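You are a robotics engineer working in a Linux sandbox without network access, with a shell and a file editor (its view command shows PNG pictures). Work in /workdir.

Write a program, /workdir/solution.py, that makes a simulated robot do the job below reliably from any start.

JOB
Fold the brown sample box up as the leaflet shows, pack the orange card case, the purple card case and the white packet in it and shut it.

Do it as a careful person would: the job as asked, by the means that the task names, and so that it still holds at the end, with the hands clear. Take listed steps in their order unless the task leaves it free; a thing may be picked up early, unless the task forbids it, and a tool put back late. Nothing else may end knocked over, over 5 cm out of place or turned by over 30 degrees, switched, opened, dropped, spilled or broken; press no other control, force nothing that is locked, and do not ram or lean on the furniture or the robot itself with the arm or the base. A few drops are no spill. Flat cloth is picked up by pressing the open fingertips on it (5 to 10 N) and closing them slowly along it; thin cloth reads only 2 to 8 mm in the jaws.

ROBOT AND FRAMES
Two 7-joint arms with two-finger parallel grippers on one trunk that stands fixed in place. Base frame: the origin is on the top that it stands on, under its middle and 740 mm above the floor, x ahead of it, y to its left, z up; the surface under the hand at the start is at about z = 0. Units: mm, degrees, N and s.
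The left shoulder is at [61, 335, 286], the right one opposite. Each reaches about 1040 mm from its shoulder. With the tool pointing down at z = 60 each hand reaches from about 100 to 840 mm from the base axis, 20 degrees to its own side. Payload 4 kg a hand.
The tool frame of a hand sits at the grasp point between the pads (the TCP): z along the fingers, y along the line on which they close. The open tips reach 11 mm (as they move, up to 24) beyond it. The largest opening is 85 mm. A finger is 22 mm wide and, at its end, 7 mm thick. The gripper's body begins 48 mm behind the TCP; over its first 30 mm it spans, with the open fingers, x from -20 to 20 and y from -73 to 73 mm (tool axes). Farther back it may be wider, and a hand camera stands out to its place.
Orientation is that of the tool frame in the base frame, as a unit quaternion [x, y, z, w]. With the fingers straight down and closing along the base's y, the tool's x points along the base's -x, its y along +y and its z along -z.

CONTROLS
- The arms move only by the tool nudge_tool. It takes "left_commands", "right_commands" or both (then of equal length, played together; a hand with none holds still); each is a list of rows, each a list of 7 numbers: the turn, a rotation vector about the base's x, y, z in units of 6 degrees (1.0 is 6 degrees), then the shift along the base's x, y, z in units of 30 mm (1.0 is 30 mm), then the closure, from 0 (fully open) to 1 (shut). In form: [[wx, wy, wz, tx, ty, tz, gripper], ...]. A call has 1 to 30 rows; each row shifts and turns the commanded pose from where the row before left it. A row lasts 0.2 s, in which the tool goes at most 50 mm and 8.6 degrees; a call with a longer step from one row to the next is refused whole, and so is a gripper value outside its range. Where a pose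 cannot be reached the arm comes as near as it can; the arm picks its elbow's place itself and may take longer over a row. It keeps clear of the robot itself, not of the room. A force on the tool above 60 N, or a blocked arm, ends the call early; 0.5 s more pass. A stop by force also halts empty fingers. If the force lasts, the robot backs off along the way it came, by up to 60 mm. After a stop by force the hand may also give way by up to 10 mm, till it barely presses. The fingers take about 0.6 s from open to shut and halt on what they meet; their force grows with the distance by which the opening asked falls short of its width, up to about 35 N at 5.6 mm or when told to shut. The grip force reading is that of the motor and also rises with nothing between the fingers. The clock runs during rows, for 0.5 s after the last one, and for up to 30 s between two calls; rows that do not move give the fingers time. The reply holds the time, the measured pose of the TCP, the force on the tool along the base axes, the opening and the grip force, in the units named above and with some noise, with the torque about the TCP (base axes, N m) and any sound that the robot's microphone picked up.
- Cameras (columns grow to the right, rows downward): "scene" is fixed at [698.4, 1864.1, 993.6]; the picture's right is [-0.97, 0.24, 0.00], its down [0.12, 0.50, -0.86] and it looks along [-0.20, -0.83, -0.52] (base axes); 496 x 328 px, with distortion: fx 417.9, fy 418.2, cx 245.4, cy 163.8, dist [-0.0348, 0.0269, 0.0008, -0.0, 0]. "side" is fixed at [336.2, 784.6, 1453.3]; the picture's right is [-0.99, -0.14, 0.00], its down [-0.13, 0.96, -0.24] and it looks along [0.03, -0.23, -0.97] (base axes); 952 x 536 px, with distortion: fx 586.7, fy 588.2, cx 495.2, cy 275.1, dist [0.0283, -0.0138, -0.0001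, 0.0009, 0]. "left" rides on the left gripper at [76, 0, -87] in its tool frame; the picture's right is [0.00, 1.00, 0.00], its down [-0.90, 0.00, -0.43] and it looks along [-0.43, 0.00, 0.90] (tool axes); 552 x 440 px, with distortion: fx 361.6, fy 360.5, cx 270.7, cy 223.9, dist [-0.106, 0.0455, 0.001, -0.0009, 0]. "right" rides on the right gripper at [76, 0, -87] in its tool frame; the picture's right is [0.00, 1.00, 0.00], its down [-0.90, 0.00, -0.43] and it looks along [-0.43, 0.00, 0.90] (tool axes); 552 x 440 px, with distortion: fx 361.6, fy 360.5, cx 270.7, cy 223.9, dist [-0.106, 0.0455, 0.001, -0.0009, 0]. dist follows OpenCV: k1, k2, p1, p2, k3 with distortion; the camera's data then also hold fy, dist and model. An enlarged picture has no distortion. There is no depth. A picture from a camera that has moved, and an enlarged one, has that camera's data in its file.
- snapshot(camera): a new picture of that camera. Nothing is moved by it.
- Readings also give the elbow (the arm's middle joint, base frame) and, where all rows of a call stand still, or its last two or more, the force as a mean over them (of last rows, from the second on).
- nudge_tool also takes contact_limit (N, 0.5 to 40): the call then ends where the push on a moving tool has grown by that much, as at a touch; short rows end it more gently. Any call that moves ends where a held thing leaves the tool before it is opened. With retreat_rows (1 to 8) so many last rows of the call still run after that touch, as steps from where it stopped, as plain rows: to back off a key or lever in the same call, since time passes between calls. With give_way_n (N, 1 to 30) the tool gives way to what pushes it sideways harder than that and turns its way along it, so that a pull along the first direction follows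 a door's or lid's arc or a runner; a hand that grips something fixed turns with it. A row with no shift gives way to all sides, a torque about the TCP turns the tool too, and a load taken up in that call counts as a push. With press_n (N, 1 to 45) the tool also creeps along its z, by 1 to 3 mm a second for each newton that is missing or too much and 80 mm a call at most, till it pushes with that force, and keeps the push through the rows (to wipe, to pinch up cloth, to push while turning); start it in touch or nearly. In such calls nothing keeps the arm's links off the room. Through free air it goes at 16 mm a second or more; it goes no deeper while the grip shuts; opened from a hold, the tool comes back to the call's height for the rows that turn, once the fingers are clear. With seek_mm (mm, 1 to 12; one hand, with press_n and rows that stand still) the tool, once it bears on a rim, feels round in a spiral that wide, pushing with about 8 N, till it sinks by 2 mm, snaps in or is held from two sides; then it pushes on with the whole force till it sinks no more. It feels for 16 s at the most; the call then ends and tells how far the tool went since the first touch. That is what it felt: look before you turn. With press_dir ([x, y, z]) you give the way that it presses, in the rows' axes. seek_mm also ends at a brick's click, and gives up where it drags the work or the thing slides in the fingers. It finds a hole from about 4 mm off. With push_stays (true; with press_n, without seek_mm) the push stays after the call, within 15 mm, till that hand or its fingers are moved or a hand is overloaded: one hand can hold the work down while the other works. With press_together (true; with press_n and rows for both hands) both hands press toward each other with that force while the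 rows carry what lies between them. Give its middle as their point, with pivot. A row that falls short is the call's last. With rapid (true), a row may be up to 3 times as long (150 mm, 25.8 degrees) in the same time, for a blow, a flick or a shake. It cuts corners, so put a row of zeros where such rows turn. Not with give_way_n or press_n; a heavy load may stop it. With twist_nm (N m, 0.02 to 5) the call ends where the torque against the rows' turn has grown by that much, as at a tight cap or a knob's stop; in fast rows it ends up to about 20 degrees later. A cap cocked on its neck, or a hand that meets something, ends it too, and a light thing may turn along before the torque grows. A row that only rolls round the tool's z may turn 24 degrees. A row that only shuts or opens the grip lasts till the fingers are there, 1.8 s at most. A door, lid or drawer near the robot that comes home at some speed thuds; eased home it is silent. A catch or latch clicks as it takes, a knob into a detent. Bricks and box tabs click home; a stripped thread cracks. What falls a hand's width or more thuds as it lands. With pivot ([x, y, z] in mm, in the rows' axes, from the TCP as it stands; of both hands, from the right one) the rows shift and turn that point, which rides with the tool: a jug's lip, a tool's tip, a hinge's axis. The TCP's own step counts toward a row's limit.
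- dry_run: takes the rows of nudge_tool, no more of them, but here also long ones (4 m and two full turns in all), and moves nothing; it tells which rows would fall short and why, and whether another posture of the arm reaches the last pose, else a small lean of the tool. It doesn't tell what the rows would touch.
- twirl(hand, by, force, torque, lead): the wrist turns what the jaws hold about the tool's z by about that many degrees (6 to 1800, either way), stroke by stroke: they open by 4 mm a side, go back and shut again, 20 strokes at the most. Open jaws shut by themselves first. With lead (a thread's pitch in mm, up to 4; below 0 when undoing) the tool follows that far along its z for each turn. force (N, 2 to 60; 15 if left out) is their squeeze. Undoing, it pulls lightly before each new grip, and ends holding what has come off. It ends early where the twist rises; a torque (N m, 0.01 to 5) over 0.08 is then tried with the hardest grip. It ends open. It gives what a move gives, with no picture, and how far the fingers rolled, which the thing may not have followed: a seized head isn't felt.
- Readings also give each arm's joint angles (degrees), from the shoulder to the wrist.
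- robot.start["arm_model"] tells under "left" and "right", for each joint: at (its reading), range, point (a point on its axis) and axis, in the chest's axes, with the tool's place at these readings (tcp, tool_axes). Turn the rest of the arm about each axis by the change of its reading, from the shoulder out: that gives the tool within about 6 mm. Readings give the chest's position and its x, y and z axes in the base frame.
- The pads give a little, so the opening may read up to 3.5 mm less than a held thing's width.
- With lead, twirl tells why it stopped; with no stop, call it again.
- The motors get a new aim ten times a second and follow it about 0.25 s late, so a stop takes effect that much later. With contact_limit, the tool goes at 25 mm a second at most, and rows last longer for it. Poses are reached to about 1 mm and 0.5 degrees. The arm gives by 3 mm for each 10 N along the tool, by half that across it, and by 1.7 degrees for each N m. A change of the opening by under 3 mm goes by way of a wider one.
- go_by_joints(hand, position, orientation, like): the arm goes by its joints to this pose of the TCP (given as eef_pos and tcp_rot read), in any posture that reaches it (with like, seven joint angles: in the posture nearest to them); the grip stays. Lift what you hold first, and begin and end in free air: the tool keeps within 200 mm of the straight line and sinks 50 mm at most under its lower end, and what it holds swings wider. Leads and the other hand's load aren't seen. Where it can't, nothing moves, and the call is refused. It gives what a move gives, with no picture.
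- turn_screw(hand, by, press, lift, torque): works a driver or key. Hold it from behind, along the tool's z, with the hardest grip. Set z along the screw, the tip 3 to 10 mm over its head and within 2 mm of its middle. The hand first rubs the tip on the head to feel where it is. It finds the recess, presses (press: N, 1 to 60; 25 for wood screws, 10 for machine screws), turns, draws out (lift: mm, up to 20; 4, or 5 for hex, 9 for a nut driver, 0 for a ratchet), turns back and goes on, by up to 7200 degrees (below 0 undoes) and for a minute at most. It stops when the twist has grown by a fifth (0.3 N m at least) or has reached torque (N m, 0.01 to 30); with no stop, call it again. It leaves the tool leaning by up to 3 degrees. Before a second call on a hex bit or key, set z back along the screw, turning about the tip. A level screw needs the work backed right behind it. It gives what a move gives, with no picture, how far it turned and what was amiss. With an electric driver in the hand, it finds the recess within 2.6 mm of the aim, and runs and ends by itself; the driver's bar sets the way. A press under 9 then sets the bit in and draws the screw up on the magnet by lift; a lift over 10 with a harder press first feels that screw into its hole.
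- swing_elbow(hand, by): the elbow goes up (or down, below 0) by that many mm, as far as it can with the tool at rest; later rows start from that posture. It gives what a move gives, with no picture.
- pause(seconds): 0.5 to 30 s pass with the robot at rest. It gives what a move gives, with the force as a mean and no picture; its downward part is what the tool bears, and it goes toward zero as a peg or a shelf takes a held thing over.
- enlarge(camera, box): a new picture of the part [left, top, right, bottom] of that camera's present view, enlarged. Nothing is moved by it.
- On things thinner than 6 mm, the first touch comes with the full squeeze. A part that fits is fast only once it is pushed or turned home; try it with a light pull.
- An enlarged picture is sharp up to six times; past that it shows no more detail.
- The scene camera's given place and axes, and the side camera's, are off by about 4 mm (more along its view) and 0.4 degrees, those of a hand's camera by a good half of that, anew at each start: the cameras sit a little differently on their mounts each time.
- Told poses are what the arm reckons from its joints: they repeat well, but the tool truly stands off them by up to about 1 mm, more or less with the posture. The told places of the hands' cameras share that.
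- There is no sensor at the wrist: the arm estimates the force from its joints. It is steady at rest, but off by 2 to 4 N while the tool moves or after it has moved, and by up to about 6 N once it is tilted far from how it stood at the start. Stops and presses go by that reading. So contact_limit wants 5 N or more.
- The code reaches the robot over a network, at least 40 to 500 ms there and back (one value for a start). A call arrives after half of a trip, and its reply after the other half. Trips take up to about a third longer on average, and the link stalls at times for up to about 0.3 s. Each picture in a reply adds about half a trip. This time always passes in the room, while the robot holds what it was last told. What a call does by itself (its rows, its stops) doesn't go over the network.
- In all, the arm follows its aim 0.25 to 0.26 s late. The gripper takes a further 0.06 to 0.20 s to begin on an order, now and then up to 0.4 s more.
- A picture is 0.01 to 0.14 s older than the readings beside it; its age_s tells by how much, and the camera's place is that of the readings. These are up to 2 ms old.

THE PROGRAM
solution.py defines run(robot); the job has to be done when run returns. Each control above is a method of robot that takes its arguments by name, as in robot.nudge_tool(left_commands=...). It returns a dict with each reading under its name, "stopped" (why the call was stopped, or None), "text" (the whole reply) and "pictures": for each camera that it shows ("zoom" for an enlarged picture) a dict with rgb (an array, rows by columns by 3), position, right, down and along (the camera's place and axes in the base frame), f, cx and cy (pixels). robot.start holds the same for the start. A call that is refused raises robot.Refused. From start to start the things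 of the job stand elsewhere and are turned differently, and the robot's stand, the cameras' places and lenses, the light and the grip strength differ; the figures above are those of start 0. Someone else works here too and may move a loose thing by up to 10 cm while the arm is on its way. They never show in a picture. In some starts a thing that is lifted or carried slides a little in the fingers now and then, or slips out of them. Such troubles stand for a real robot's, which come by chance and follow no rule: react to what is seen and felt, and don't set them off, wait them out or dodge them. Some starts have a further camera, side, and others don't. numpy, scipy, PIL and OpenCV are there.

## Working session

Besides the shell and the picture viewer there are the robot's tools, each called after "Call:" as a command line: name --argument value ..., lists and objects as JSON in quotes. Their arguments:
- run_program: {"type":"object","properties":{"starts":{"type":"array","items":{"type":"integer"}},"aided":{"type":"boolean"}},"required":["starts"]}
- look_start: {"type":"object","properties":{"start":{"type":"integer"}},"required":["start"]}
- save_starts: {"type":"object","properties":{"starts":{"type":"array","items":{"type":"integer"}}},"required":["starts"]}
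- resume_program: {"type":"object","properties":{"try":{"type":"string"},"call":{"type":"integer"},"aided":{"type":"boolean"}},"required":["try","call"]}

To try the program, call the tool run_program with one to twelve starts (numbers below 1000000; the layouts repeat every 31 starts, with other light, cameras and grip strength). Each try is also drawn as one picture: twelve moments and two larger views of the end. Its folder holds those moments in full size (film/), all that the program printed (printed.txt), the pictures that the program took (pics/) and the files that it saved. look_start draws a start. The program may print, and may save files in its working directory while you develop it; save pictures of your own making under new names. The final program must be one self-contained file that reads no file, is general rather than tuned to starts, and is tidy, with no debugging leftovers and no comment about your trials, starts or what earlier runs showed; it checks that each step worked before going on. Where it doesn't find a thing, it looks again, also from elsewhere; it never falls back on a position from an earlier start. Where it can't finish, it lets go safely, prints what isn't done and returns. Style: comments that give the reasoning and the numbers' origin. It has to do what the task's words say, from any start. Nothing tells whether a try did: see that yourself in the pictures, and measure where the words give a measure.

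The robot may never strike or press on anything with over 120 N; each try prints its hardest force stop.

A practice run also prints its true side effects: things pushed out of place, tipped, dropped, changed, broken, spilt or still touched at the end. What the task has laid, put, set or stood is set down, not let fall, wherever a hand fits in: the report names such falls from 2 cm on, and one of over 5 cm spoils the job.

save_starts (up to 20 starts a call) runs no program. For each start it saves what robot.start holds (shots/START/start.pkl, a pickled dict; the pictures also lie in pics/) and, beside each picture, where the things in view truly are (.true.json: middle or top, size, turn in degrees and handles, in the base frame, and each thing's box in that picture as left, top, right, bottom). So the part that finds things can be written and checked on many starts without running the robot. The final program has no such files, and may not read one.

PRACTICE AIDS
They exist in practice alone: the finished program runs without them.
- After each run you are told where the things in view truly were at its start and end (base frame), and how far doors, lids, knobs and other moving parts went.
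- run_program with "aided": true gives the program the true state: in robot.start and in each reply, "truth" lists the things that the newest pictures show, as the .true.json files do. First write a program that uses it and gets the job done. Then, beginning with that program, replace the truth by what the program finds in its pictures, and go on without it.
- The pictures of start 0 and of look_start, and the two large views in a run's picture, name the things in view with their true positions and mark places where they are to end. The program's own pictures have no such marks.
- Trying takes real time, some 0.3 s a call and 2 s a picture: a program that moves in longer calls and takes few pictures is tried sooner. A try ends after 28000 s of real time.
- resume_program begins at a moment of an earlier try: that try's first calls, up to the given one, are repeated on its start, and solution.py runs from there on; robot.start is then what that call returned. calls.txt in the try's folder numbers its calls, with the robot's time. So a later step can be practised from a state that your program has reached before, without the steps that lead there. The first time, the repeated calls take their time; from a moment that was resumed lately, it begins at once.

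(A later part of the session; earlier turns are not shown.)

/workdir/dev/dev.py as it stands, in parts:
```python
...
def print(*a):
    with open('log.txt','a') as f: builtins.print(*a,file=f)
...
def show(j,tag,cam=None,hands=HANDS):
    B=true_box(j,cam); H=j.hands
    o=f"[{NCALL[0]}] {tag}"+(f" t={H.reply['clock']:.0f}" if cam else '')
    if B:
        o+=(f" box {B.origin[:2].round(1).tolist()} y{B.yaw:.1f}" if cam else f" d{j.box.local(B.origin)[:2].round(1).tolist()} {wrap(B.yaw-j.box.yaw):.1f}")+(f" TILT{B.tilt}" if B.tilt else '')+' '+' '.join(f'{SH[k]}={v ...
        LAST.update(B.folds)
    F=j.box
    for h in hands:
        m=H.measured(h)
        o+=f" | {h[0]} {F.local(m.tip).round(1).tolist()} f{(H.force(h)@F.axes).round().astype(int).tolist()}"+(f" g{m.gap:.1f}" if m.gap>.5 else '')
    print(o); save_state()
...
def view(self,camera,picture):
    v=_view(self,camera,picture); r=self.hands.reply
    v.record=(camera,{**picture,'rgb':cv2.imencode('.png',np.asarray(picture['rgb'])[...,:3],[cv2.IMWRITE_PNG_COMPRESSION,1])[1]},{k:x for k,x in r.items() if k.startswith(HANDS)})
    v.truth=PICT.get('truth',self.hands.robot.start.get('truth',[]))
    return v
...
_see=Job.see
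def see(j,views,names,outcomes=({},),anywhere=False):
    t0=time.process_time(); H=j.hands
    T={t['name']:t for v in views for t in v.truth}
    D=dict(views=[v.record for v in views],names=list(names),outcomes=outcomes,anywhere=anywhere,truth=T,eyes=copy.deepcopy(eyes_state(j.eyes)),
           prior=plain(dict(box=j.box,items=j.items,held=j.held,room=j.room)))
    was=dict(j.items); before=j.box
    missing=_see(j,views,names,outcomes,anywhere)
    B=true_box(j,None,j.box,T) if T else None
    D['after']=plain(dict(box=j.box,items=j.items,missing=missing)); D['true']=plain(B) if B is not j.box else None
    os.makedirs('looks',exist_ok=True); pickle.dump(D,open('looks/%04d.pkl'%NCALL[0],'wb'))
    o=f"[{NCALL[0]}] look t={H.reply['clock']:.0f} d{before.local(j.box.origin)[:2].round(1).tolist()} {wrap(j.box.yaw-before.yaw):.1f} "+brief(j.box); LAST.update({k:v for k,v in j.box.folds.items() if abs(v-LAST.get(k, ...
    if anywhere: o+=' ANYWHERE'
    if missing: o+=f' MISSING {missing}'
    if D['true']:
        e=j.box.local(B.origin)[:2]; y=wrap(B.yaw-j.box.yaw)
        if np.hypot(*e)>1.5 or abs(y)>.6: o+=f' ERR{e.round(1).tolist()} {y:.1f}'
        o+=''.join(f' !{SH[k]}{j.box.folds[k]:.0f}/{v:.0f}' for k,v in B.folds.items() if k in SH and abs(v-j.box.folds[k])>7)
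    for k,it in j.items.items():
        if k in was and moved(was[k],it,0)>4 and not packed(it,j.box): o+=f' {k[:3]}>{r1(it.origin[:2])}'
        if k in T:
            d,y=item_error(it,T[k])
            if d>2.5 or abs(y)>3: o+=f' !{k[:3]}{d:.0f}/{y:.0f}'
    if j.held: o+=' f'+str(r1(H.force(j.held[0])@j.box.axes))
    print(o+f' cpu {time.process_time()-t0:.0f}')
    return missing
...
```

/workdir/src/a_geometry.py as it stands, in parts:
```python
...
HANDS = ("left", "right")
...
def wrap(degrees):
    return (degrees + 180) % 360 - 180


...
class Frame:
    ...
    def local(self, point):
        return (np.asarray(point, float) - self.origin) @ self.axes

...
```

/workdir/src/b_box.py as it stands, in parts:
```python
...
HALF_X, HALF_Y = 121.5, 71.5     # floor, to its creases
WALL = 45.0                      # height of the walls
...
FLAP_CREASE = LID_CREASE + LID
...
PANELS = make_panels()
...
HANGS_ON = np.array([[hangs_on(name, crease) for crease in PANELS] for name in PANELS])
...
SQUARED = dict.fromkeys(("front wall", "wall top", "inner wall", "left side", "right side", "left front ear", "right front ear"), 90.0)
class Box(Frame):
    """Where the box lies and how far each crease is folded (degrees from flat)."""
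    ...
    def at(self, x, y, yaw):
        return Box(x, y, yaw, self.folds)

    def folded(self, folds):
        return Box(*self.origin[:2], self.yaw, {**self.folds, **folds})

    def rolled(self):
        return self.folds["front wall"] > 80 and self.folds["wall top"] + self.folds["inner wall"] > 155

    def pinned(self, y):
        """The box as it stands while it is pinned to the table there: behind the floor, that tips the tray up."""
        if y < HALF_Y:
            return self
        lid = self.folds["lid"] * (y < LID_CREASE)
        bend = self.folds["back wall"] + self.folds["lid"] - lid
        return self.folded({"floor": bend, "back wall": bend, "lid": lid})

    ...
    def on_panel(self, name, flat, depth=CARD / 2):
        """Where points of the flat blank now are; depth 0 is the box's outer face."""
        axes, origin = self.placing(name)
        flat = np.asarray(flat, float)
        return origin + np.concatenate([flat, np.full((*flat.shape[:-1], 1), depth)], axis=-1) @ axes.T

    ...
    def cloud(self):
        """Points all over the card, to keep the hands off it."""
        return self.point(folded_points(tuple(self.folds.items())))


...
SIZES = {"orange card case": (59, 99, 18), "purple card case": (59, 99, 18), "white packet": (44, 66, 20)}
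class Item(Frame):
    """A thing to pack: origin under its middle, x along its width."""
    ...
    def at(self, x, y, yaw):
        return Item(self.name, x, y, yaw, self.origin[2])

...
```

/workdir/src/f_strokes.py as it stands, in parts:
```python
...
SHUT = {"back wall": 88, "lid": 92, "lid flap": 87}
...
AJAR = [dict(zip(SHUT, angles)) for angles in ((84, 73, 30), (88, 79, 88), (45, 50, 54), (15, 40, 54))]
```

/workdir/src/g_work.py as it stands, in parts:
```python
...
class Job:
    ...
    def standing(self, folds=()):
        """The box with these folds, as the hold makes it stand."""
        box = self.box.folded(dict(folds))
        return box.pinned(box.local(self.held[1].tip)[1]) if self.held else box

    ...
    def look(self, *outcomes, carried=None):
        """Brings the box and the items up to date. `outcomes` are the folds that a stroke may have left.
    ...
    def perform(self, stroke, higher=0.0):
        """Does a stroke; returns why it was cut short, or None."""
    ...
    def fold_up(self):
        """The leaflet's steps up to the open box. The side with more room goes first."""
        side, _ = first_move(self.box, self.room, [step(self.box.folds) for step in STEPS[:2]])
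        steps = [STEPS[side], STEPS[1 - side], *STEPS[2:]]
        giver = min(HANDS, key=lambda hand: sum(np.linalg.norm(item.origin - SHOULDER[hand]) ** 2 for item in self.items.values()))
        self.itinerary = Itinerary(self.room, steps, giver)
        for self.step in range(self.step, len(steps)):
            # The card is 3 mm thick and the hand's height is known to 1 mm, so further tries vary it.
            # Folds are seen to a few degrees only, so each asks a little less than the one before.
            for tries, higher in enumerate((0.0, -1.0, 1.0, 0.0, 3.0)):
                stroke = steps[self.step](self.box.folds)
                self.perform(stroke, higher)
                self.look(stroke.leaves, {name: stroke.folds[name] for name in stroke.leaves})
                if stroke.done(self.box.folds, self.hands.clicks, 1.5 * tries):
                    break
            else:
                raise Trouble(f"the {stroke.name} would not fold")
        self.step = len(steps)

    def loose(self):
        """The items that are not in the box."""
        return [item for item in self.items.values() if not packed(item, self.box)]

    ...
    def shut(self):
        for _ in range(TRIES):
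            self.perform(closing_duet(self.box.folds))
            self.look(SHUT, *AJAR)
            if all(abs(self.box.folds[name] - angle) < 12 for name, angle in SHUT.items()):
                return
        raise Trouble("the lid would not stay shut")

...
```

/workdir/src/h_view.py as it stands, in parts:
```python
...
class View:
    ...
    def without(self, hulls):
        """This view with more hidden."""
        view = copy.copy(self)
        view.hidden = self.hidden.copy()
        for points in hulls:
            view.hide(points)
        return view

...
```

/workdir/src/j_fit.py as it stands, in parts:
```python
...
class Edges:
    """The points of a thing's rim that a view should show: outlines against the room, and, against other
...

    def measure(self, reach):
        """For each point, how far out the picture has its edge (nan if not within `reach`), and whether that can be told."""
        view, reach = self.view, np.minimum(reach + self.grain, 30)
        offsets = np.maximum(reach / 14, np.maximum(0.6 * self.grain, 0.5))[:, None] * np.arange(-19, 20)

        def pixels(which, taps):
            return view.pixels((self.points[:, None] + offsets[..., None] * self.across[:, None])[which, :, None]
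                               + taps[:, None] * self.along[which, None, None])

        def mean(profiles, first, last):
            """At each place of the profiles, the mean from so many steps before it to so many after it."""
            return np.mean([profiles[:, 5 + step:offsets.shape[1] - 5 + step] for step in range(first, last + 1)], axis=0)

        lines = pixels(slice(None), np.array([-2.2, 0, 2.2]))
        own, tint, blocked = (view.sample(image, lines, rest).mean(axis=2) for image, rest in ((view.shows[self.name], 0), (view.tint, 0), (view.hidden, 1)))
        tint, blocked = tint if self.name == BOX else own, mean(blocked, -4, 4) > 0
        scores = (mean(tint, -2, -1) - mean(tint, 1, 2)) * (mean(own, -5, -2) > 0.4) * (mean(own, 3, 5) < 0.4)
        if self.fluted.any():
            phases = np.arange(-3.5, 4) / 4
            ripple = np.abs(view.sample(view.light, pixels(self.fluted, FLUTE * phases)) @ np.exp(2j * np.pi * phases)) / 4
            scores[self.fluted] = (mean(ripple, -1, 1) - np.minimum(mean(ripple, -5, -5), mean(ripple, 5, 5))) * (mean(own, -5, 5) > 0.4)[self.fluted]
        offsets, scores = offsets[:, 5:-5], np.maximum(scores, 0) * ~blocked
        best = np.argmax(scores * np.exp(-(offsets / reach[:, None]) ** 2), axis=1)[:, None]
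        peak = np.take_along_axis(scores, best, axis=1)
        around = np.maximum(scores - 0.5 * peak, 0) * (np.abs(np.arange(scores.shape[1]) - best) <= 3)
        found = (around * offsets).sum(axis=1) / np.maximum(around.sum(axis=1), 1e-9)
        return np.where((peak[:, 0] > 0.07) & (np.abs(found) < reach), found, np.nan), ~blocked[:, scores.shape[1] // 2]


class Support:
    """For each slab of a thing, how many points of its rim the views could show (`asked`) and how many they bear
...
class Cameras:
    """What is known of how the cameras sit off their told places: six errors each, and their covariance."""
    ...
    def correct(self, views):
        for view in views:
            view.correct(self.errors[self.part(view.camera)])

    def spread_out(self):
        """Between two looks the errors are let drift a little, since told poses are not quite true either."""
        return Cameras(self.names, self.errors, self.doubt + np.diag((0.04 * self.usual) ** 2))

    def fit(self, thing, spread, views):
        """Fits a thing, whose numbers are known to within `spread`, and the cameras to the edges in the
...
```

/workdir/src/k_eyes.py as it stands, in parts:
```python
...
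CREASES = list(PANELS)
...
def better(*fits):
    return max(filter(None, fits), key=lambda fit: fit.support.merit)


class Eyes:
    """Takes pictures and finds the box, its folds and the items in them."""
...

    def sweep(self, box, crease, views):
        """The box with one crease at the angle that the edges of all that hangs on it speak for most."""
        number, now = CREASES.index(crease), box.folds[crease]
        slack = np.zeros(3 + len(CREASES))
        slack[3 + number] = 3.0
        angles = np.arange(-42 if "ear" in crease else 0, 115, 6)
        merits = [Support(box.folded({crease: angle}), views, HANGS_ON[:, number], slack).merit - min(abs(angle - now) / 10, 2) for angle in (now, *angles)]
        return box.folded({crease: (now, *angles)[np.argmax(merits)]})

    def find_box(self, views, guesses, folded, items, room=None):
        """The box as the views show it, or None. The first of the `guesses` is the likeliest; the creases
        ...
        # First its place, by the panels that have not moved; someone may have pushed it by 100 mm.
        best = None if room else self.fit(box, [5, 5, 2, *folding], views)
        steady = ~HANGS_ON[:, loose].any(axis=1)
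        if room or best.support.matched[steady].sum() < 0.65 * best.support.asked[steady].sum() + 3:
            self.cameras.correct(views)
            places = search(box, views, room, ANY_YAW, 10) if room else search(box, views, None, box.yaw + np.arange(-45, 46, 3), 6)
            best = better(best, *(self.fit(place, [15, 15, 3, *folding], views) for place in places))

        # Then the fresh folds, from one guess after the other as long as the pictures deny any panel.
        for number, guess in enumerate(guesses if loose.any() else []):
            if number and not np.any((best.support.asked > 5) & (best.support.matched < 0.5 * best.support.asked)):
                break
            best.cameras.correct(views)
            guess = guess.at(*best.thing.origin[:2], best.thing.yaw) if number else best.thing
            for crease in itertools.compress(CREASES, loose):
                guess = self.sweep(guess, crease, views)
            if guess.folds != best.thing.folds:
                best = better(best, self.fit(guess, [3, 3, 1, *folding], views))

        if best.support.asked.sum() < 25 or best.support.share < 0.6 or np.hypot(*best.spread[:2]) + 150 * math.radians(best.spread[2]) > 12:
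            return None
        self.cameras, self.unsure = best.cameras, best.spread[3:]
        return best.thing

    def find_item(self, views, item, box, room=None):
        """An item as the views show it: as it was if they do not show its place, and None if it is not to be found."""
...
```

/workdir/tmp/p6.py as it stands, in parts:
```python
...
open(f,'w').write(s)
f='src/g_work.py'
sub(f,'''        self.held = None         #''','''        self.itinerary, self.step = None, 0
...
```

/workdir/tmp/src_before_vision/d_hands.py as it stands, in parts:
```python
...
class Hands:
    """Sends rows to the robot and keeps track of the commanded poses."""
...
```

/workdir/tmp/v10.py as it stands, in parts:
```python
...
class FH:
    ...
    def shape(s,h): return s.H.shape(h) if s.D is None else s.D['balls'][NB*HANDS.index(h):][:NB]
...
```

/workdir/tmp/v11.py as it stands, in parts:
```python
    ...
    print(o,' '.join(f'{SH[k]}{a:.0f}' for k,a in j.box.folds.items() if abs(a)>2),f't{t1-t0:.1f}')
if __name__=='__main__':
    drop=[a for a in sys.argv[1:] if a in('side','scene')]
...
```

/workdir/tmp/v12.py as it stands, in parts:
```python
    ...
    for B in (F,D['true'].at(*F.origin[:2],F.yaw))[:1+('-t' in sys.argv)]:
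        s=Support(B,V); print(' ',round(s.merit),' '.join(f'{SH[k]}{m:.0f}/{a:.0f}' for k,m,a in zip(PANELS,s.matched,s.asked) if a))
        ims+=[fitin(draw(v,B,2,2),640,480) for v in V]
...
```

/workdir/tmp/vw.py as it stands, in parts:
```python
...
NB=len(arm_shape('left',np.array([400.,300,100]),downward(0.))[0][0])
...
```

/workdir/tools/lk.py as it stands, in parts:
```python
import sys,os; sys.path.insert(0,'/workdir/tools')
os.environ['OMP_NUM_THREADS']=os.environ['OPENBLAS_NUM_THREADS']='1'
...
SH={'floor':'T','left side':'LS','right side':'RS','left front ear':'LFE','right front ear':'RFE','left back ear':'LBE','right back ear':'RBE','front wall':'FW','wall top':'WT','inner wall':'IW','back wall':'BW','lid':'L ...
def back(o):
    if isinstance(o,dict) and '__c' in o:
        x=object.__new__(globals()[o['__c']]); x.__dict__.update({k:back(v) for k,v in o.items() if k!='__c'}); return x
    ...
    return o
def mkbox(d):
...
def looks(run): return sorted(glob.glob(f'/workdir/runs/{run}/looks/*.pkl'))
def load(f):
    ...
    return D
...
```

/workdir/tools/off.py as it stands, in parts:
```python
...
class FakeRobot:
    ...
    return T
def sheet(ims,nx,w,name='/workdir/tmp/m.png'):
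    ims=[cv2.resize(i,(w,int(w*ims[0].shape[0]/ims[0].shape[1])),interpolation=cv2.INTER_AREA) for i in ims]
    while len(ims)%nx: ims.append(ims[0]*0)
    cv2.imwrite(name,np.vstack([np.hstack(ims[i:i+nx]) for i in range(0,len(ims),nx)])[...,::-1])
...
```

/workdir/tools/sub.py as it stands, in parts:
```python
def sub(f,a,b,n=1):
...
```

```bash
cd /workdir && cat > tools/rp.py <<'E'
# replay of recorded looks (runs from 083 on)
import sys,os; sys.path.insert(0,'/workdir/tools')
from lk import *
import off, functools
class Rec:
    def __init__(s,run): s.start=pickle.load(open(f'/workdir/runs/{run}/start.pkl','rb'))
@functools.cache
def robot_of(run): return Rec(run)
def replay(run,n,cams=None):
    """job in the state before that see(), its views and the record"""
    D=pickle.load(open(f'/workdir/runs/{run}/looks/{n:04d}.pkl','rb'))
    j=Job(robot_of(run)); j.__dict__.update(back(D['prior'])); e=D['eyes']
    j.box=mkbox(D['prior']['box'])
    j.eyes.cameras=Cameras(e['names'],e['errors'],e['doubt']); j.eyes.unsure=e['unsure']; j.eyes.tables=e['tables']; j.eyes.screens=e['screens']
    D['true']=D['true'] and mkbox(D['true'])
    return j,views_for(j,D,cams),D
def views_for(j,D,cams=None):
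    V=[]
    for c,p,r in D['views']:
        if cams and c not in cams: continue
        j.hands.reply={**j.hands.reply,**r}; V.append(j.eyes.view(c,{**p,'rgb':cv2.imdecode(p['rgb'],1)}))
    return V
def numbers(run): return [int(f[-8:-4]) for f in looks(run)]
def fs(B,T=None): return ' '.join(f'{SH[k]}={v:.0f}'+(f'/{T.folds[k]:.0f}' if T and abs(T.folds[k]-v)>6 else '') for k,v in B.folds.items() if abs(v)>2 or T and abs(T.folds[k])>2)
def crop(v,B,im,k=1,m=30):
    px=v.pixels(B.cloud())*k; lo=np.clip(px.min(0)-m,0,v.size*k-40).astype(int); hi=np.clip(px.max(0)+m,40,v.size*k).astype(int)
    return im[lo[1]:max(hi[1],lo[1]+40),lo[0]:max(hi[0],lo[0]+40)]
def tile(ims,nx=2,w=640,h=480,name='/workdir/tmp/m.png'):
    out=[]
    for im in ims:
        s=min(w/im.shape[1],h/im.shape[0]); im=cv2.resize(im,None,fx=s,fy=s,interpolation=cv2.INTER_AREA if s<1 else cv2.INTER_CUBIC); o=np.zeros((h,w,3),np.uint8); o[:im.shape[0],:im.shape[1]]=im[:h,:w]; out.append(o)
    while len(out)%nx: out.append(out[0]*0)
    cv2.imwrite(name,np.vstack([np.hstack(out[i:i+nx]) for i in range(0,len(out),nx)])[...,::-1])
def drawn(v,thing,reach=2.):
    im=v.rgb.copy(); im[v.hidden>0]=im[v.hidden>0]*.6
    if thing is not None:
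        E=Edges(thing,v)
        if len(E.slab):
            f,told=E.measure(np.full(len(E.slab),reach))
            for p,a,t,fl in zip(v.pixels(E.points),f,told,E.fluted):
                cv2.circle(im,tuple(np.round(p*8).astype(int)),12,(128,128,128) if not t else (255,0,0) if np.isnan(a) else (255,255,0) if fl else (0,255,0),-1,cv2.LINE_AA,3)
    return im
if __name__=='__main__':
    run,n=sys.argv[1],int(sys.argv[2]); j,V,D=replay(run,n)
    print(D['names'],D['anywhere'],[{SH[k]:round(v) for k,v in o.items()} for o in D['outcomes']])
    t=time.process_time(); print('missing',j.see(V,D['names'],D['outcomes'],D['anywhere']),time.process_time()-t); print(fs(j.box,D['true']))
    B=j.standing(); S=Support(B,V); print({SH[k]:f'{m:.0f}/{a:.0f}' for k,m,a in zip(PANELS,S.matched,S.asked) if a>1})
    tile([crop(v,B,drawn(v,B)) for v in V])
E
cd tools && timeout 100 python3 rp.py 083_start0 211
```

```text
['brown sample box', 'orange card case', 'purple card case', 'white packet'] False [{'FW': 90, 'WT': 90, 'IW': 90, 'LS': 90, 'RS': 90, 'LFE': 90, 'RFE': 90}, {'FW': 48, 'WT': 26, 'IW': 0, 'LS': 81, 'RS': 80, 'LFE': 82, 'RFE': 80}]
missing [] 3.1695515829999996
FW=90 WT=84 IW=2/92 LS=90 LFE=82/90 LBE=-36 RS=88 RFE=82/90 RBE=-34
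{'T': '15/15', 'FW': '48/49', 'WT': '62/64', 'IW': '6/7', 'BW': '10/11', 'LID': '9/9', 'FL': '61/62', 'LS': '9/9', 'LW': '29/29', 'RS': '56/62', 'RFE': '7/7', 'RBE': '9/24', 'RW': '35/35'}
```

View /workdir/tmp/m.png

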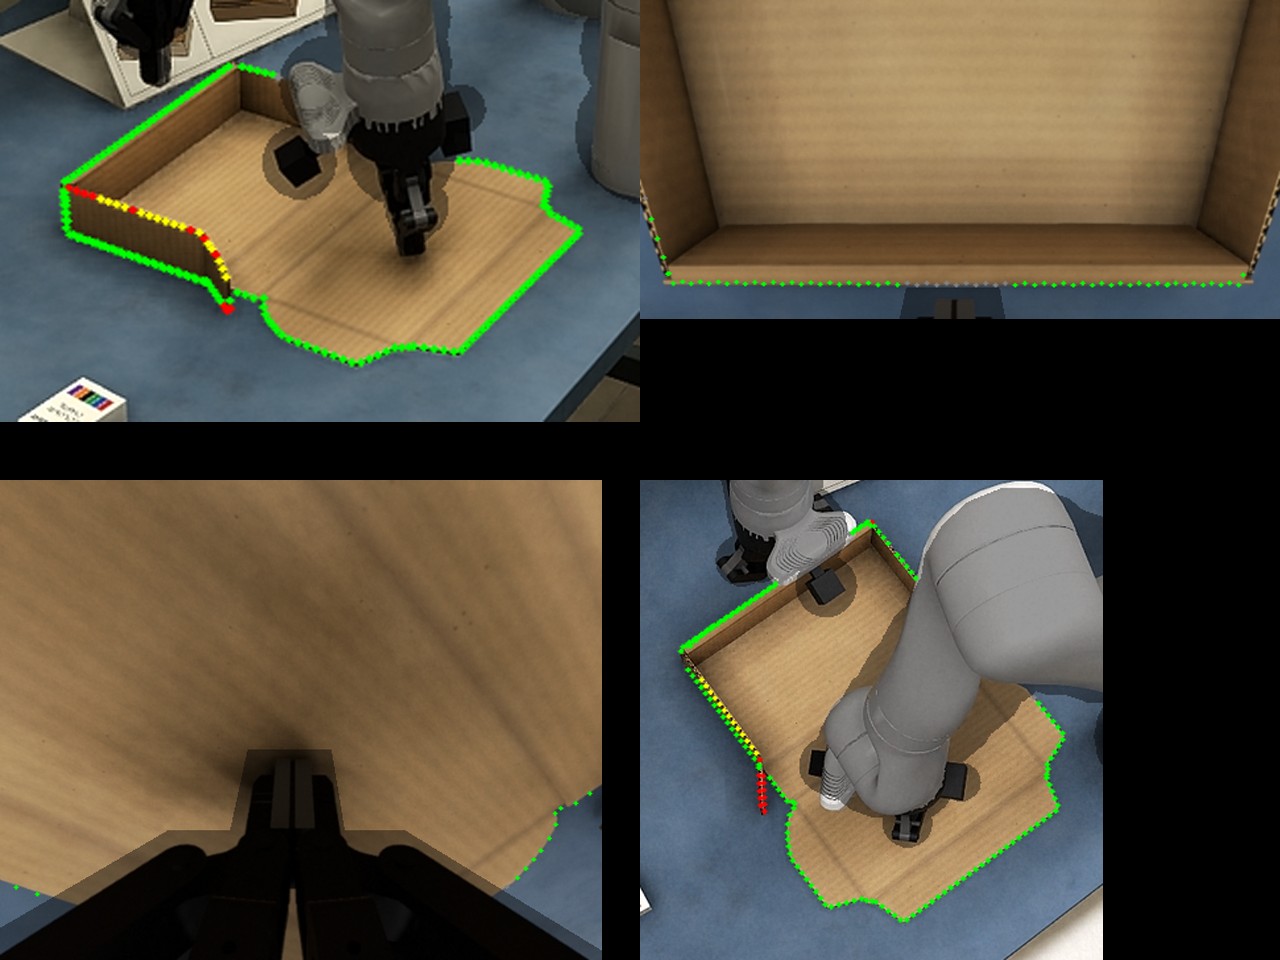

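```bash
cd /workdir && cat tmp/vw.py tmp/v10.py tmp/v11.py tmp/sm.py; grep -n "def packed" -A8 src/f_tmove.py
```

```text
from lk import *
_T={}
def tables(n):
    if n not in _T: _T[n]={c:table_colour(p) for c,p in FakeRobot(n).start['pictures'].items()}
    return _T[n]
NB=len(arm_shape('left',np.array([400.,300,100]),downward(0.))[0][0])
def views_of(D,n,cams=None):
    V=[]
    for c,p in D['pics'].items():
        if cams and c not in cams: continue
        v=View(c,p,tables(n)[c]); b=D['balls']; arms={'left':b[:NB],'right':b[NB:2*NB]}
        v.hide_balls(np.vstack([MAST_BALLS,BASE_BALLS]+[arms[h][GRIPPER if h==c else 0:] for h in HANDS]))
        if c in HANDS: v.hide_fingers(D['hands'][c])
        V.append(v)
    return V
def classes(v):
    im=v.rgb.copy()
    for k,c in zip(v.shows,((255,255,0),(255,0,0),(255,0,255),(255,255,255))): im[v.shows[k]]=(im[v.shows[k]]*.4+np.array(c)*.6)
    e=cv2.morphologyEx(v.hidden,cv2.MORPH_GRADIENT,np.ones((2,2),np.uint8))>0; im[e]=(0,255,0)
    return im
def fitin(im,W=552,H=440):
    o=np.zeros((H,W,3),np.uint8); s=min(W/im.shape[1],H/im.shape[0]); im=cv2.resize(im,None,fx=s,fy=s,interpolation=cv2.INTER_AREA); o[:im.shape[0],:im.shape[1]]=im[:H,:W]; return o
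if __name__=='__main__':
    n=int(sys.argv[1]); L=looks(f'078_start{n}'); ims=[]
    for i in map(int,sys.argv[2:]):
        D=load(L[i]); ims+=[fitin(classes(v)) for v in views_of(D,n)]
    sheet(ims,4,480)
# sequential tracking on the recorded looks
from vw import *
class FH:
    def __init__(s,n): s.robot=FakeRobot(n); s.H=Hands(s.robot); s.D=None
    def shape(s,h): return s.H.shape(h) if s.D is None else s.D['balls'][NB*HANDS.index(h):][:NB]
    def measured(s,h): return s.H.measured(h) if s.D is None else s.D['hands'][h]
def titem(D,k):
    t=D['truth'].get(k); return t and Item(k,*t['centre'][:2],t['yaw'],t['foot_top_z'][0])
CLOSE=[{'back wall':86,'lid':74,'lid flap':40},{'back wall':88,'lid':79,'lid flap':88},{'back wall':30,'lid':45,'lid flap':54}]
def track(n,drop=(),verbose=False,upto=999,show=None):
    H=FH(n)
    for c in drop: H.robot.start['pictures'].pop(c)
    E=Eyes(H); V=[E.view(c,p) for c,p in H.robot.start['pictures'].items()]; t0=time.process_time()
    B=E.find_box(V,Box(300,0,0),anywhere=True); folds=B.folds; R=[]; FE=[]; IE=[]
    for i,f in enumerate(looks(f'078_start{n}')[:upto]):
        D=H.D=load(f); T=D['true']; t=time.process_time(); E.cameras=E.cameras.spread_out()
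        V=[E.view(c,p) for c,p in D['pics'].items() if c not in drop]
        box=D['pbox'].folded(folds); ex=D['expected']; out=[ex]+([{k:folds[k] for k in ex}] if ex else [])
        if ex.get('lid',0)>80: out=[ex]+CLOSE
        pinned=D['held'] and box.local(D['held'][1].tip)[1]>HALF_Y and box.folds['back wall']>3 and 'back wall' not in ex
        its=[x for x in (titem(D,k) for k in SIZES) if x]
        F=E.find_box([v.without(x.corners(3) for x in its) for v in V],box.lid_down() if pinned else box,out)
        o=''; bad=False
        if F is None: o+='LOST '; F=T; bad=True
        folds={**F.folds,'floor':0}
        d=T.local(F.origin); R.append([*d[:2],wrap(F.yaw-T.yaw)]); bad|=np.hypot(*d[:2])>2.2
        o+=f'{d[0]:.1f} {d[1]:.1f} {wrap(F.yaw-T.yaw):.2f} '
        for k in PANELS:
            e=F.folds[k]-T.folds[k]; live=k=='floor' or 'brown sample box '+k in D['truth']
            if k in ex and live: FE.append((SH[k],e))
            if live and abs(e)>(3.5 if verbose or k in ex else 6): o+=f' {SH[k]}{"*"*(k in ex)}{T.folds[k]:.0f}{e:+.0f}(s{E.unsure[CREASES.index(k)]:.0f})'; bad=True
        for k,it in D['pitems'].items():
            x=titem(D,k); G=E.find_item(V,it,F)
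            if G is None: o+=f' {k[:3]} NONE'; bad=True
            elif x and G is not it:
                e=np.linalg.norm((G.origin-x.origin)[:2]); a=abs(wrap(2*(G.yaw-x.yaw))/2); IE.append((e,a))
                if e>3.5 or a>4: o+=f' {k[:3]} {e:.1f} {a:.0f}'; bad=True
        if bad or verbose: builtins.print(f'  {n}/{i}',o,f't{time.process_time()-t:.1f}')
        if show and i in show: show[i]=(V,F,D)
    R=np.array(R); IE=np.array(IE or [(0,0)])
    print(n,'rms',np.sqrt((R**2).mean(0)).round(2),'first',R[0].round(1),'fold rms',np.sqrt(np.mean([e*e for _,e in FE] or [0])).round(1),'items',len(IE),np.sqrt((IE**2).mean(0)).round(1),'cpu',round(time.process_time()-t0))
if __name__=='__main__':
    drop=[a for a in sys.argv[1:] if a in('side','scene')]
    for n in sys.argv[1:]:
        if n.isdigit(): track(int(n),drop,'-v' in sys.argv)
# global search at the start
from vw import *
def first(n,drop=()):
    r=FakeRobot(n)
    for c in drop: r.start['pictures'].pop(c)
    j=Job(r); E=j.eyes; V=[E.view(c,p) for c,p in E.whole.items()]; t0=time.process_time(); T=truths(n)
    miss=j.see(V,[ROOM,BOX,*SIZES],anywhere=True); t1=time.process_time()
    F,q=find_leaflet([v for v in V if v.camera not in HANDS],j.room.table); L=[t for k,t in T.items() if 'leaflet' in k]
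    o=f'{n} q{q:.2f} '+(f'{np.linalg.norm(F.point((0,96,0))[:2]-L[0]["centre"][:2]):.0f} {wrap(2*(F.yaw-L[0]["yaw"]))/2:.0f}' if L else '')
    for k,G in {BOX:j.box,**j.items}.items():
        t=T.get(k); m=1+(k!=BOX)
        o+=f' | {k[:3]} '+('MISSING' if k in miss else f'{np.linalg.norm(G.origin[:2]-t["centre"][:2]):.1f} {wrap(m*(G.yaw-t["yaw"]))/m:.0f}'+(' z' if G.origin[2] else '') if t else 'no truth')
    print(o,' '.join(f'{SH[k]}{a:.0f}' for k,a in j.box.folds.items() if abs(a)>2),f't{t1-t0:.1f}')
if __name__=='__main__':
    drop=[a for a in sys.argv[1:] if a in('side','scene')]
    for n in sys.argv[1:]:
        if n.isdigit(): first(int(n),drop)
import sys,re
n=0
for l in sorted((l for f in sys.argv[1:] for l in open(f)),key=lambda l:int(l.split()[0]) if l.split()[0].isdigit() else 0):
    n+=1; e=[float(x) for x in re.findall(r'\| \w\w\w ([\d.]+)',l)]; q=re.findall(r'q([-\d.]+)',l)
    if len(e)<4 or max(e)>9 or float(q[0])<.35: print(l.rstrip())
print(n)
64:def packed(item, box):
65-    """Whether an item lies on the floor of the folded box, clear of where the wings and the flap come down."""
66-    corners = box.local(item.point(grid((-0.5, 0.5), (-0.5, 0.5)).reshape(-1, 3) * item.size))
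67-    return box.rolled() and bool(np.all((corners[:, :2] > (-113, -55)) & (corners[:, :2] < (113, 65))))
68-
69-
70-class Packing:
71-    """Stands for the packing and the shutting among the strokes, since the packed box is not slid.
72-    The `giver` is the hand on whose side the items lie."""
```

```bash
cd /workdir && cat tools/sub.py && python3 - <<'P'
import sys; sys.path.insert(0,'tools')
from sub import *
sub('src/k_eyes.py','''    def sweep(self, box, crease, views):
        """The box with one crease at the angle that the edges of all that hangs on it speak for most."""
        number, now = CREASES.index(crease), box.folds[crease]
        slack = np.zeros(3 + len(CREASES))
        slack[3 + number] = 3.0
        angles = np.arange(-42 if "ear" in crease else 0, 115, 6)
        merits = [Support(box.folded({crease: angle}), views, HANGS_ON[:, number], slack).merit - min(abs(angle - now) / 10, 2) for angle in (now, *angles)]
        return box.folded({crease: (now, *angles)[np.argmax(merits)]})
''','''    def sweep(self, box, crease, views, fresh):
        """The box with one crease at the angle that the edges of all that hangs on it speak for most. The other
        panels' edges are spoken for. A crease that is not freshly folded moves only to where it is plainly seen."""
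        number, now = CREASES.index(crease), box.folds[crease]
        views = [Edges(box, view, ~HANGS_ON[:, number]).used_up() for view in views]
        slack = np.zeros(3 + len(CREASES))
        slack[3 + number] = 3.0
        angles = np.array([now, *range(-42 if "ear" in crease else 0, 115, 6)])
        merits = np.array([Support(box.folded({crease: angle}), views, HANGS_ON[:, number], slack).merit for angle in angles])
        merits -= np.minimum(np.abs(angles - now) / 10, 2)
        return box.folded({crease: angles[merits.argmax()]}) if fresh or merits.max() > 1 else box
''')
sub('src/k_eyes.py','''        # Then the fresh folds, from one guess after the other as long as the pictures deny any panel.
        for number, guess in enumerate(guesses if loose.any() else []):
            if number and not np.any((best.support.asked > 5) & (best.support.matched < 0.5 * best.support.asked)):
                break
            best.cameras.correct(views)
            guess = guess.at(*best.thing.origin[:2], best.thing.yaw) if number else best.thing
            for crease in itertools.compress(CREASES, loose):
                guess = self.sweep(guess, crease, views)
            if guess.folds != best.thing.folds:
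                best = better(best, self.fit(guess, [3, 3, 1, *folding], views))
''','''        # Then the folds: the fresh ones, from one guess after the other for as long as the
        # pictures deny any panel, and the denied ones, since a finger may have brushed them.
        for number, guess in enumerate(guesses):
            denied = (best.support.asked > 5) & (best.support.matched < 0.5 * best.support.asked)
            if number and not denied.any():
                break
            best.cameras.correct(views)
            guess = guess.at(*best.thing.origin[:2], best.thing.yaw) if number else best.thing
            swept = loose | denied & (folding > 1)
            for crease in itertools.compress(CREASES, swept):
                guess = self.sweep(guess, crease, views, crease in folded)
            if guess.folds != best.thing.folds:
                rival = self.fit(guess, [3, 3, 1, *np.where(swept, 7.0, folding)], views)
                best = rival if rival.support.merit > best.support.merit + 4 * bool(number) else best
''')
sub('src/j_fit.py','''    def measure(self, reach):''','''    def used_up(self):
        """The view with these edges hidden."""
        view = self.view.without([])
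        ends = view.pixels(self.points[:, None] + 4 * np.stack([self.along, -self.along], axis=1))
        cv2.polylines(view.hidden, list(np.round(ends * 8).astype(np.int32)), False, 1, shift=3)
        return view

    def measure(self, reach):''')
sub('src/g_work.py','''                self.perform(stroke, higher)
                self.look(stroke.leaves, {name: stroke.folds[name] for name in stroke.leaves})
''','''                self.perform(stroke, higher)
                if 0 < stroke.clicks <= self.hands.clicks:       # tabs that are home tell more than a picture
                    self.box = self.box.folded(stroke.leaves)
                    self.look()
                else:
                    self.look(stroke.leaves, {name: stroke.folds[name] for name in stroke.leaves})
''')
sub('src/g_work.py','''            if all(abs(self.box.folds[name] - angle) < 12 for name, angle in SHUT.items()):
                return
''','''            if self.box.is_shut():
                return
''')
sub('src/b_box.py','''    def pinned(self, y):''','''    def is_shut(self):
        """Flap and wings cannot be seen then; but if any of them were outside, the lid could not lie flush."""
        _, y, z = self.local(self.on_panel("lid", (0, FLAP_CREASE)))
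        return y < -HALF_Y + 20 and z < WALL + 14

    def pinned(self, y):''')
P
cat > tmp/v10.py <<'E'
# sequential tracking on the recorded looks (old format)
import sys; sys.path.insert(0,'/workdir/tools')
from vw import *
class FH:
    def __init__(s,n): s.robot=FakeRobot(n); s.H=Hands(s.robot); s.D=None
    def shape(s,h): return s.H.shape(h) if s.D is None else s.D['balls'][NB*HANDS.index(h):][:NB]
    def measured(s,h): return s.H.measured(h) if s.D is None else s.D['hands'][h]
def titem(D,k):
    t=D['truth'].get(k); return t and Item(k,*t['centre'][:2],t['yaw'],t['foot_top_z'][0])
def track(n,drop=(),verbose=False,upto=999,show=None):
    H=FH(n)
    for c in drop: H.robot.start['pictures'].pop(c)
    E=Eyes(H); V=[E.view(c,p) for c,p in H.robot.start['pictures'].items()]; t0=time.process_time(); L=looks(f'078_start{n}')
    B=E.find_box(V,[Box(300,0,0)],{},[],load(L[0])['room']); folds=B.folds; R=[]; FE=[]; IE=[]
    for i,f in enumerate(L[:upto]):
        D=H.D=load(f); T=D['true']; t=time.process_time(); E.cameras=E.cameras.spread_out()
        V=[E.view(c,p) for c,p in D['pics'].items() if c not in drop]
        box=D['pbox'].folded(folds); ex=D['expected']; out=[ex]+([{k:folds[k] for k in ex}] if ex else []); closing=ex.get('lid',0)>80
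        if closing: out=[SHUT]+AJAR
        if 'inner wall' in ex and T.rolled(): box=box.folded(SQUARED); out=[{}]; ex={}
        st=lambda f: box.folded(f).pinned(box.local(D['held'][1].tip)[1]) if D['held'] else box.folded(f)
        its=[x for x in (titem(D,k) for k in SIZES) if x and k in D['pitems']]
        F=E.find_box(V,[st(f) for f in out],out[0],its)
        o=''; bad=False
        if F is None: o+='LOST '; F=T; bad=True
        folds={**F.folds,'floor':0}
        d=T.local(F.origin); R.append([*d[:2],wrap(F.yaw-T.yaw)]); bad|=np.hypot(*d[:2])>2.2
        o+=f'{d[0]:.1f} {d[1]:.1f} {wrap(F.yaw-T.yaw):.2f} '
        if closing: o+=f'shut {F.is_shut()}/{T.is_shut()} '+' '.join(f'{F.folds[k]:.0f}' for k in SHUT); bad=True
        for k in PANELS:
            e=F.folds[k]-T.folds[k]; live=k=='floor' or 'brown sample box '+k in D['truth']
            if k in ex and live: FE.append((SH[k],e))
            if live and abs(e)>(3.5 if verbose else 5 if k in ex else 9): o+=f' {SH[k]}{"*"*(k in ex)}{T.folds[k]:.0f}{e:+.0f}(s{E.unsure[CREASES.index(k)]:.0f})'; bad=True
        for k,it in D['pitems'].items():
            x=titem(D,k); G=E.find_item(V,it,F)
            if G is None: o+=f' {k[:3]} NONE'; bad=True
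            elif x and G is not it:
                e=np.linalg.norm((G.origin-x.origin)[:2]); a=abs(wrap(2*(G.yaw-x.yaw))/2); IE.append((e,a))
                if e>3.5 or a>4: o+=f' {k[:3]} {e:.1f} {a:.0f}'; bad=True
        if bad or verbose: builtins.print(f'  {n}/{i}',o,f't{time.process_time()-t:.1f}',flush=True)
        if show and i in show: show[i]=(V,F,D)
    R=np.array(R); IE=np.array(IE or [(0,0)])
    print(n,'rms',np.sqrt((R**2).mean(0)).round(2),'first',R[0].round(1),'fold rms',np.sqrt(np.mean([e*e for _,e in FE] or [0])).round(1),'items',len(IE),np.sqrt((IE**2).mean(0)).round(1),'cpu',round(time.process_time()-t0),flush=True)
if __name__=='__main__':
    drop=[a for a in sys.argv[1:] if a in('side','scene')]
    for n in sys.argv[1:]:
        if n.isdigit(): track(int(n),drop,'-v' in sys.argv)
E
cd tools; timeout 100 python3 rp.py 083_start3 452; cd ../tmp; (timeout 500 python3 v10.py 0 1 6 25 7 > o1.txt 2>&1 &) ; timeout 500 python3 v10.py 14 3 12 16 13 > o2.txt 2>&1; sleep 8; cat o1.txt o2.txt
```

```text
def sub(f,a,b,n=1):
    f=f if f.startswith('/') else '/workdir/'+f
    s=open(f).read(); assert a in s,(f,a); open(f,'w').write(s.replace(a,b,n))
['brown sample box'] False [{'BW': 88, 'LID': 92, 'FL': 87}, {'BW': 84, 'LID': 73, 'FL': 30}, {'BW': 88, 'LID': 79, 'FL': 88}, {'BW': 45, 'LID': 50, 'FL': 54}, {'BW': 15, 'LID': 40, 'FL': 54}]
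missing [] 0.6563299220000001
FW=90 WT=90 IW=90 BW=91 LID=92 FL=87 LS=90 LFE=90 LBE=80/89 LW=89 RS=90 RFE=90 RBE=82/89 RW=87
{'T': '16/17', 'FW': '51/53', 'WT': '8/8', 'BW': '30/32', 'LS': '29/31', 'LBE': '3/6', 'RS': '18/20', 'RBE': '3/3'}
Traceback (most recent call last):
  File "/workdir/tmp/v10.py", line 47, in <module>
    if n.isdigit(): track(int(n),drop,'-v' in sys.argv)
                    ~~~~~^^^^^^^^^^^^^^^^^^^^^^^^^^^^^^
  File "/workdir/tmp/v10.py", line 22, in track
    its=[x for x in (titem(D,k) for k in SIZES) if x and k in D['pitems']]
                                                         ^
UnboundLocalError: cannot access local variable 'k' where it is not associated with a value
Traceback (most recent call last):
  File "/workdir/tmp/v10.py", line 47, in <module>
    if n.isdigit(): track(int(n),drop,'-v' in sys.argv)
                    ~~~~~^^^^^^^^^^^^^^^^^^^^^^^^^^^^^^
  File "/workdir/tmp/v10.py", line 22, in track
    its=[x for x in (titem(D,k) for k in SIZES) if x and k in D['pitems']]
                                                         ^
UnboundLocalError: cannot access local variable 'k' where it is not associated with a value
```

```bash
cd /workdir/tmp; sed -i "s/its=\[x for x in (titem(D,k) for k in SIZES) if x and k in D\['pitems'\]\]/its=[x for x in (titem(D,k) for k in D['pitems']) if x]/" v10.py; (timeout 500 python3 v10.py 0 1 6 25 7 > o1.txt 2>&1 &) ; timeout 500 python3 v10.py 14 3 12 16 13 > o2.txt 2>&1; sleep 8; cat o1.txt o2.txt
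```

```text
  0/7 0.3 -0.2 -0.04  RS*150-51(s1) RFE*-54+26(s2) RBE*-49+161(s2) t1.6
  0/74 -0.7 0.3 0.11 shut False/False 12 36 51 t4.9
  0/77 -0.5 0.3 -0.34 shut False/False 7 43 43 BW*13-6(s2) LID*34+9(s3) FL*54-11(s3) t1.0
  0/80 -0.2 0.8 0.11 shut False/False 12 44 49 LID*39+5(s2) t4.4
  0/83 -0.6 0.0 0.04 shut False/False 12 43 50 t0.9
0 rms [0.35 0.58 0.11] first [-0.3 -1.1 -0.3] fold rms 28.6 items 158 [0.5 0.3] cpu 38
  1/81 -0.6 0.4 0.25 shut True/True 88 92 87 LBE89-9(s2) t0.8
1 rms [0.58 0.44 0.09] first [ 0.2 -0.8 -0.1] fold rms 0.9 items 92 [0.8 0.3] cpu 26
  6/54 0.5 1.3 0.11  FL*10+9(s3) t0.4
  6/64 0.9 0.7 0.17  pur NONE t0.3
  6/65 1.1 0.7 0.22  whi NONE t0.3
  6/68 1.0 -0.1 0.04 shut False/False 9 43 18 FL*56-38(s1) t2.8
  6/71 0.5 0.1 0.24 shut False/False 10 46 15 FL*57-42(s1) t1.6
  6/74 0.7 0.8 0.09 shut False/False 11 45 54 t5.8
  6/77 -0.0 0.2 -0.01 shut False/False 9 47 13 FL*57-44(s1) t1.7
6 rms [0.62 0.6  0.13] first [ 0.6 -1.6 -0.1] fold rms 11.6 items 26 [1.2 0.5] cpu 36
  25/39 0.3 0.3 0.00  WT78+12(s1) IW100-10(s1) t0.7
  25/40 -0.0 -0.2 0.02  WT78+12(s1) IW100-10(s1) t0.2
  25/41 0.0 0.3 -0.08  WT78+12(s1) IW100-10(s1) t0.2
  25/45 -0.4 0.1 -0.12  WT78+12(s1) IW100-10(s1) t0.2
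  25/46 -0.6 -0.3 -0.05  WT78+12(s1) IW100-10(s1) t0.4
  25/47 -0.5 -0.2 -0.01  WT78+12(s1) IW100-10(s1) t1.1
  25/48 -0.4 -0.4 -0.20  WT78+12(s1) IW100-10(s1) t0.2
  25/49 -0.2 -0.6 0.04  IW100-10(s1) t0.2
  25/50 -0.3 -0.4 0.01  WT78+12(s1) IW100-10(s1) t0.4
  25/51 0.2 0.2 -0.19  WT78+12(s1) IW100-10(s1) t0.3
  25/52 0.4 0.3 0.07  WT78+12(s1) IW100-10(s1) t0.2
  25/53 0.5 0.1 0.09  WT78+12(s1) IW100-10(s1) t0.2
  25/54 0.5 0.1 0.09  WT78+12(s1) IW100-10(s1) t0.2
  25/55 0.5 0.1 0.09  WT78+12(s1) IW100-10(s1) t0.2
  25/56 0.5 0.1 0.10  WT78+12(s1) IW100-10(s1) t0.2
  25/57 0.5 0.3 0.11  WT78+12(s1) IW100-10(s1) t0.2
  25/58 0.4 0.5 0.08  WT78+12(s1) IW100-10(s1) t0.2
  25/59 0.5 0.4 0.13  WT78+12(s1) IW100-10(s1) t0.2
  25/60 0.5 0.3 0.12  WT78+12(s1) IW100-10(s1) t0.2
  25/61 0.5 0.3 0.13  WT78+12(s1) IW100-10(s1) t0.2
  25/62 0.5 0.3 0.12  WT78+12(s1) IW100-10(s1) t0.2
  25/63 0.6 0.2 0.09  WT78+12(s1) IW100-10(s1) t0.2
  25/64 0.7 0.6 0.14  WT78+12(s1) IW100-10(s1) t0.2
  25/65 0.6 0.5 0.12  WT78+12(s1) IW100-10(s1) t0.3
  25/66 0.5 0.2 0.11  WT78+12(s1) IW100-10(s1) pur NONE t0.3
  25/67 0.4 0.2 0.12  WT78+12(s1) IW100-10(s1) t0.3
  25/68 0.4 -0.3 0.10  WT78+12(s1) IW100-10(s1) t0.2
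  25/69 0.5 0.1 0.10  WT78+12(s1) IW100-10(s1) t0.2
  25/70 0.0 -0.5 0.06 shut False/False 9 43 34 FL*54-20(s2) t1.5
  25/71 -0.1 -0.1 0.03  FL54-18(s1) t0.2
  25/72 -0.1 0.0 0.03  FL54-18(s1) t0.2
  25/73 -0.2 0.4 0.04 shut False/False 14 43 54 t5.3
  25/76 -0.1 -0.1 0.30 shut False/False 9 48 48 FL*54-6(s3) t1.7
  25/79 0.4 -0.0 -0.09 shut False/False 12 83 114 FL*54+60(s7) t5.2
25 rms [0.42 0.44 0.1 ] first [-1.2  0.5  0.1] fold rms 11.4 items 109 [0.9 0.4] cpu 42
  14/33 -0.3 -0.1 0.03  WT78+12(s1) IW101-11(s1) t0.7
  14/34 -0.3 0.5 0.14  WT78+12(s1) IW101-11(s1) t0.2
  14/35 -0.3 0.5 0.14  WT78+12(s1) IW101-11(s1) t0.3
  14/36 -0.3 0.6 0.14  WT78+12(s1) IW101-11(s1) t0.2
  14/37 -0.4 0.4 0.14  WT78+12(s1) IW101-11(s1) t0.2
  14/40 -0.4 0.8 0.05  WT78+12(s1) IW101-11(s1) t0.2
  14/41 -0.3 -0.6 0.14  WT78+12(s1) IW101-11(s1) t0.2
  14/42 -0.1 -0.3 0.03  WT78+12(s1) IW101-11(s1) t0.2
  14/43 -0.6 -0.5 0.10  WT78+12(s1) IW101-11(s1) t0.2
  14/44 0.3 -0.7 0.05  WT78+12(s1) IW101-11(s1) t0.4
  14/45 -0.3 -0.3 -0.12  WT78+12(s1) IW101-11(s1) t0.2
  14/46 0.2 -0.6 0.09  IW101-11(s1) t0.2
  14/47 0.2 -0.8 0.07  IW101-11(s1) t0.9
  14/48 -0.1 -1.2 -0.08  WT78+12(s1) IW101-11(s1) t0.2
  14/49 0.3 -1.6 -0.00  WT78+12(s1) IW101-11(s1) t0.2
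  14/50 0.3 -1.8 -0.01  WT78+12(s1) IW101-11(s1) t0.4
  14/51 -0.6 -0.8 0.04  WT78+12(s1) IW101-11(s1) t0.2
  14/52 -0.3 -0.4 -0.02  WT78+12(s1) IW101-11(s1) t0.2
  14/54 -0.3 0.2 0.04  WT78+12(s1) IW101-11(s1) t0.2
  14/55 -0.2 0.2 0.06  WT78+12(s1) IW101-11(s1) t0.2
  14/57 -0.2 0.2 0.04  WT78+12(s1) IW101-11(s1) t0.2
  14/58 -0.5 0.2 0.05  WT78+12(s1) IW101-11(s1) t0.3
  14/60 -0.5 0.0 0.05  WT78+12(s1) IW101-11(s1) pur NONE t0.3
  14/61 -0.3 -0.0 0.05  WT78+12(s1) IW101-11(s1) t0.2
  14/62 -0.3 0.3 0.05  WT78+12(s1) IW101-11(s1) t0.5
  14/63 -0.4 0.3 -0.10  WT78+12(s1) IW101-11(s1) t0.1
  14/64 -0.5 0.1 -0.01 shut False/False 5 47 46 BW*12-7(s3) LID*39+8(s3) FL*54-8(s3) t1.6
  14/67 0.1 0.7 0.04 shut False/False 10 47 52 t5.0
  14/70 0.1 0.7 -0.11 shut False/False 8 49 48 LID*43+6(s2) FL*54-6(s2) t2.4
  14/73 0.3 0.7 -0.00 shut False/False 9 50 50 t2.3
14 rms [0.33 0.59 0.09] first [-0.2 -0.2 -0. ] fold rms 3.6 items 111 [1.  0.5] cpu 34
  3/65 -0.1 0.8 0.07 shut True/True 91 92 87 t0.6
3 rms [0.5  0.49 0.12] first [-0.7  0.5 -0.1] fold rms 1.6 items 166 [0.8 0.3] cpu 26
  12/0 2.2 -0.8 0.13  t0.2
  12/13 -0.0 0.2 -0.09  pur 3.7 1 t0.3
  12/19 -0.0 0.1 -0.10  pur 11.4 0 t0.3
  12/20 0.2 -0.1 -0.07  pur 9.9 1 t0.3
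  12/21 0.3 -0.7 -0.03  whi 4.6 1 t0.2
  12/73 0.8 -0.2 -0.12 shut False/False 8 40 27 FL*53-26(s4) t5.2
  12/74 0.8 -0.2 -0.11  FL53-22(s3) t0.1
  12/75 0.9 0.3 -0.11  FL53-20(s3) t0.2
  12/76 0.7 0.2 0.20 shut False/False 8 41 108 FL*53+54(s4) t5.1
  12/77 0.3 1.0 0.24  FL53+54(s4) t0.2
  12/78 0.1 0.9 0.22  LID39-11(s2) FL53+54(s4) t0.3
  12/79 0.3 0.3 0.08 shut False/False 10 43 54 t1.3
  12/82 0.9 0.3 0.09 shut False/False 8 46 121 FL*53+68(s4) t1.2
12 rms [0.72 0.43 0.14] first [ 2.2 -0.8  0.1] fold rms 15.9 items 126 [1.7 0.4] cpu 37
  16/11 -0.4 -0.6 0.03  pur 6.8 0 t0.2
  16/52 -0.3 -1.0 0.03  whi NONE t0.3
  16/60 -1.0 -0.8 -0.17  pur NONE t0.3
16 rms [0.49 0.66 0.13] first [-0.2  0.3  0. ] fold rms 0.9 items 125 [1.1 0.4] cpu 22
  13/60 -0.3 -0.4 0.12  pur NONE t0.3
13 rms [0.52 0.88 0.13] first [-1.7 -0.2 -0.2] fold rms 1.1 items 104 [1.  0.3] cpu 24
```

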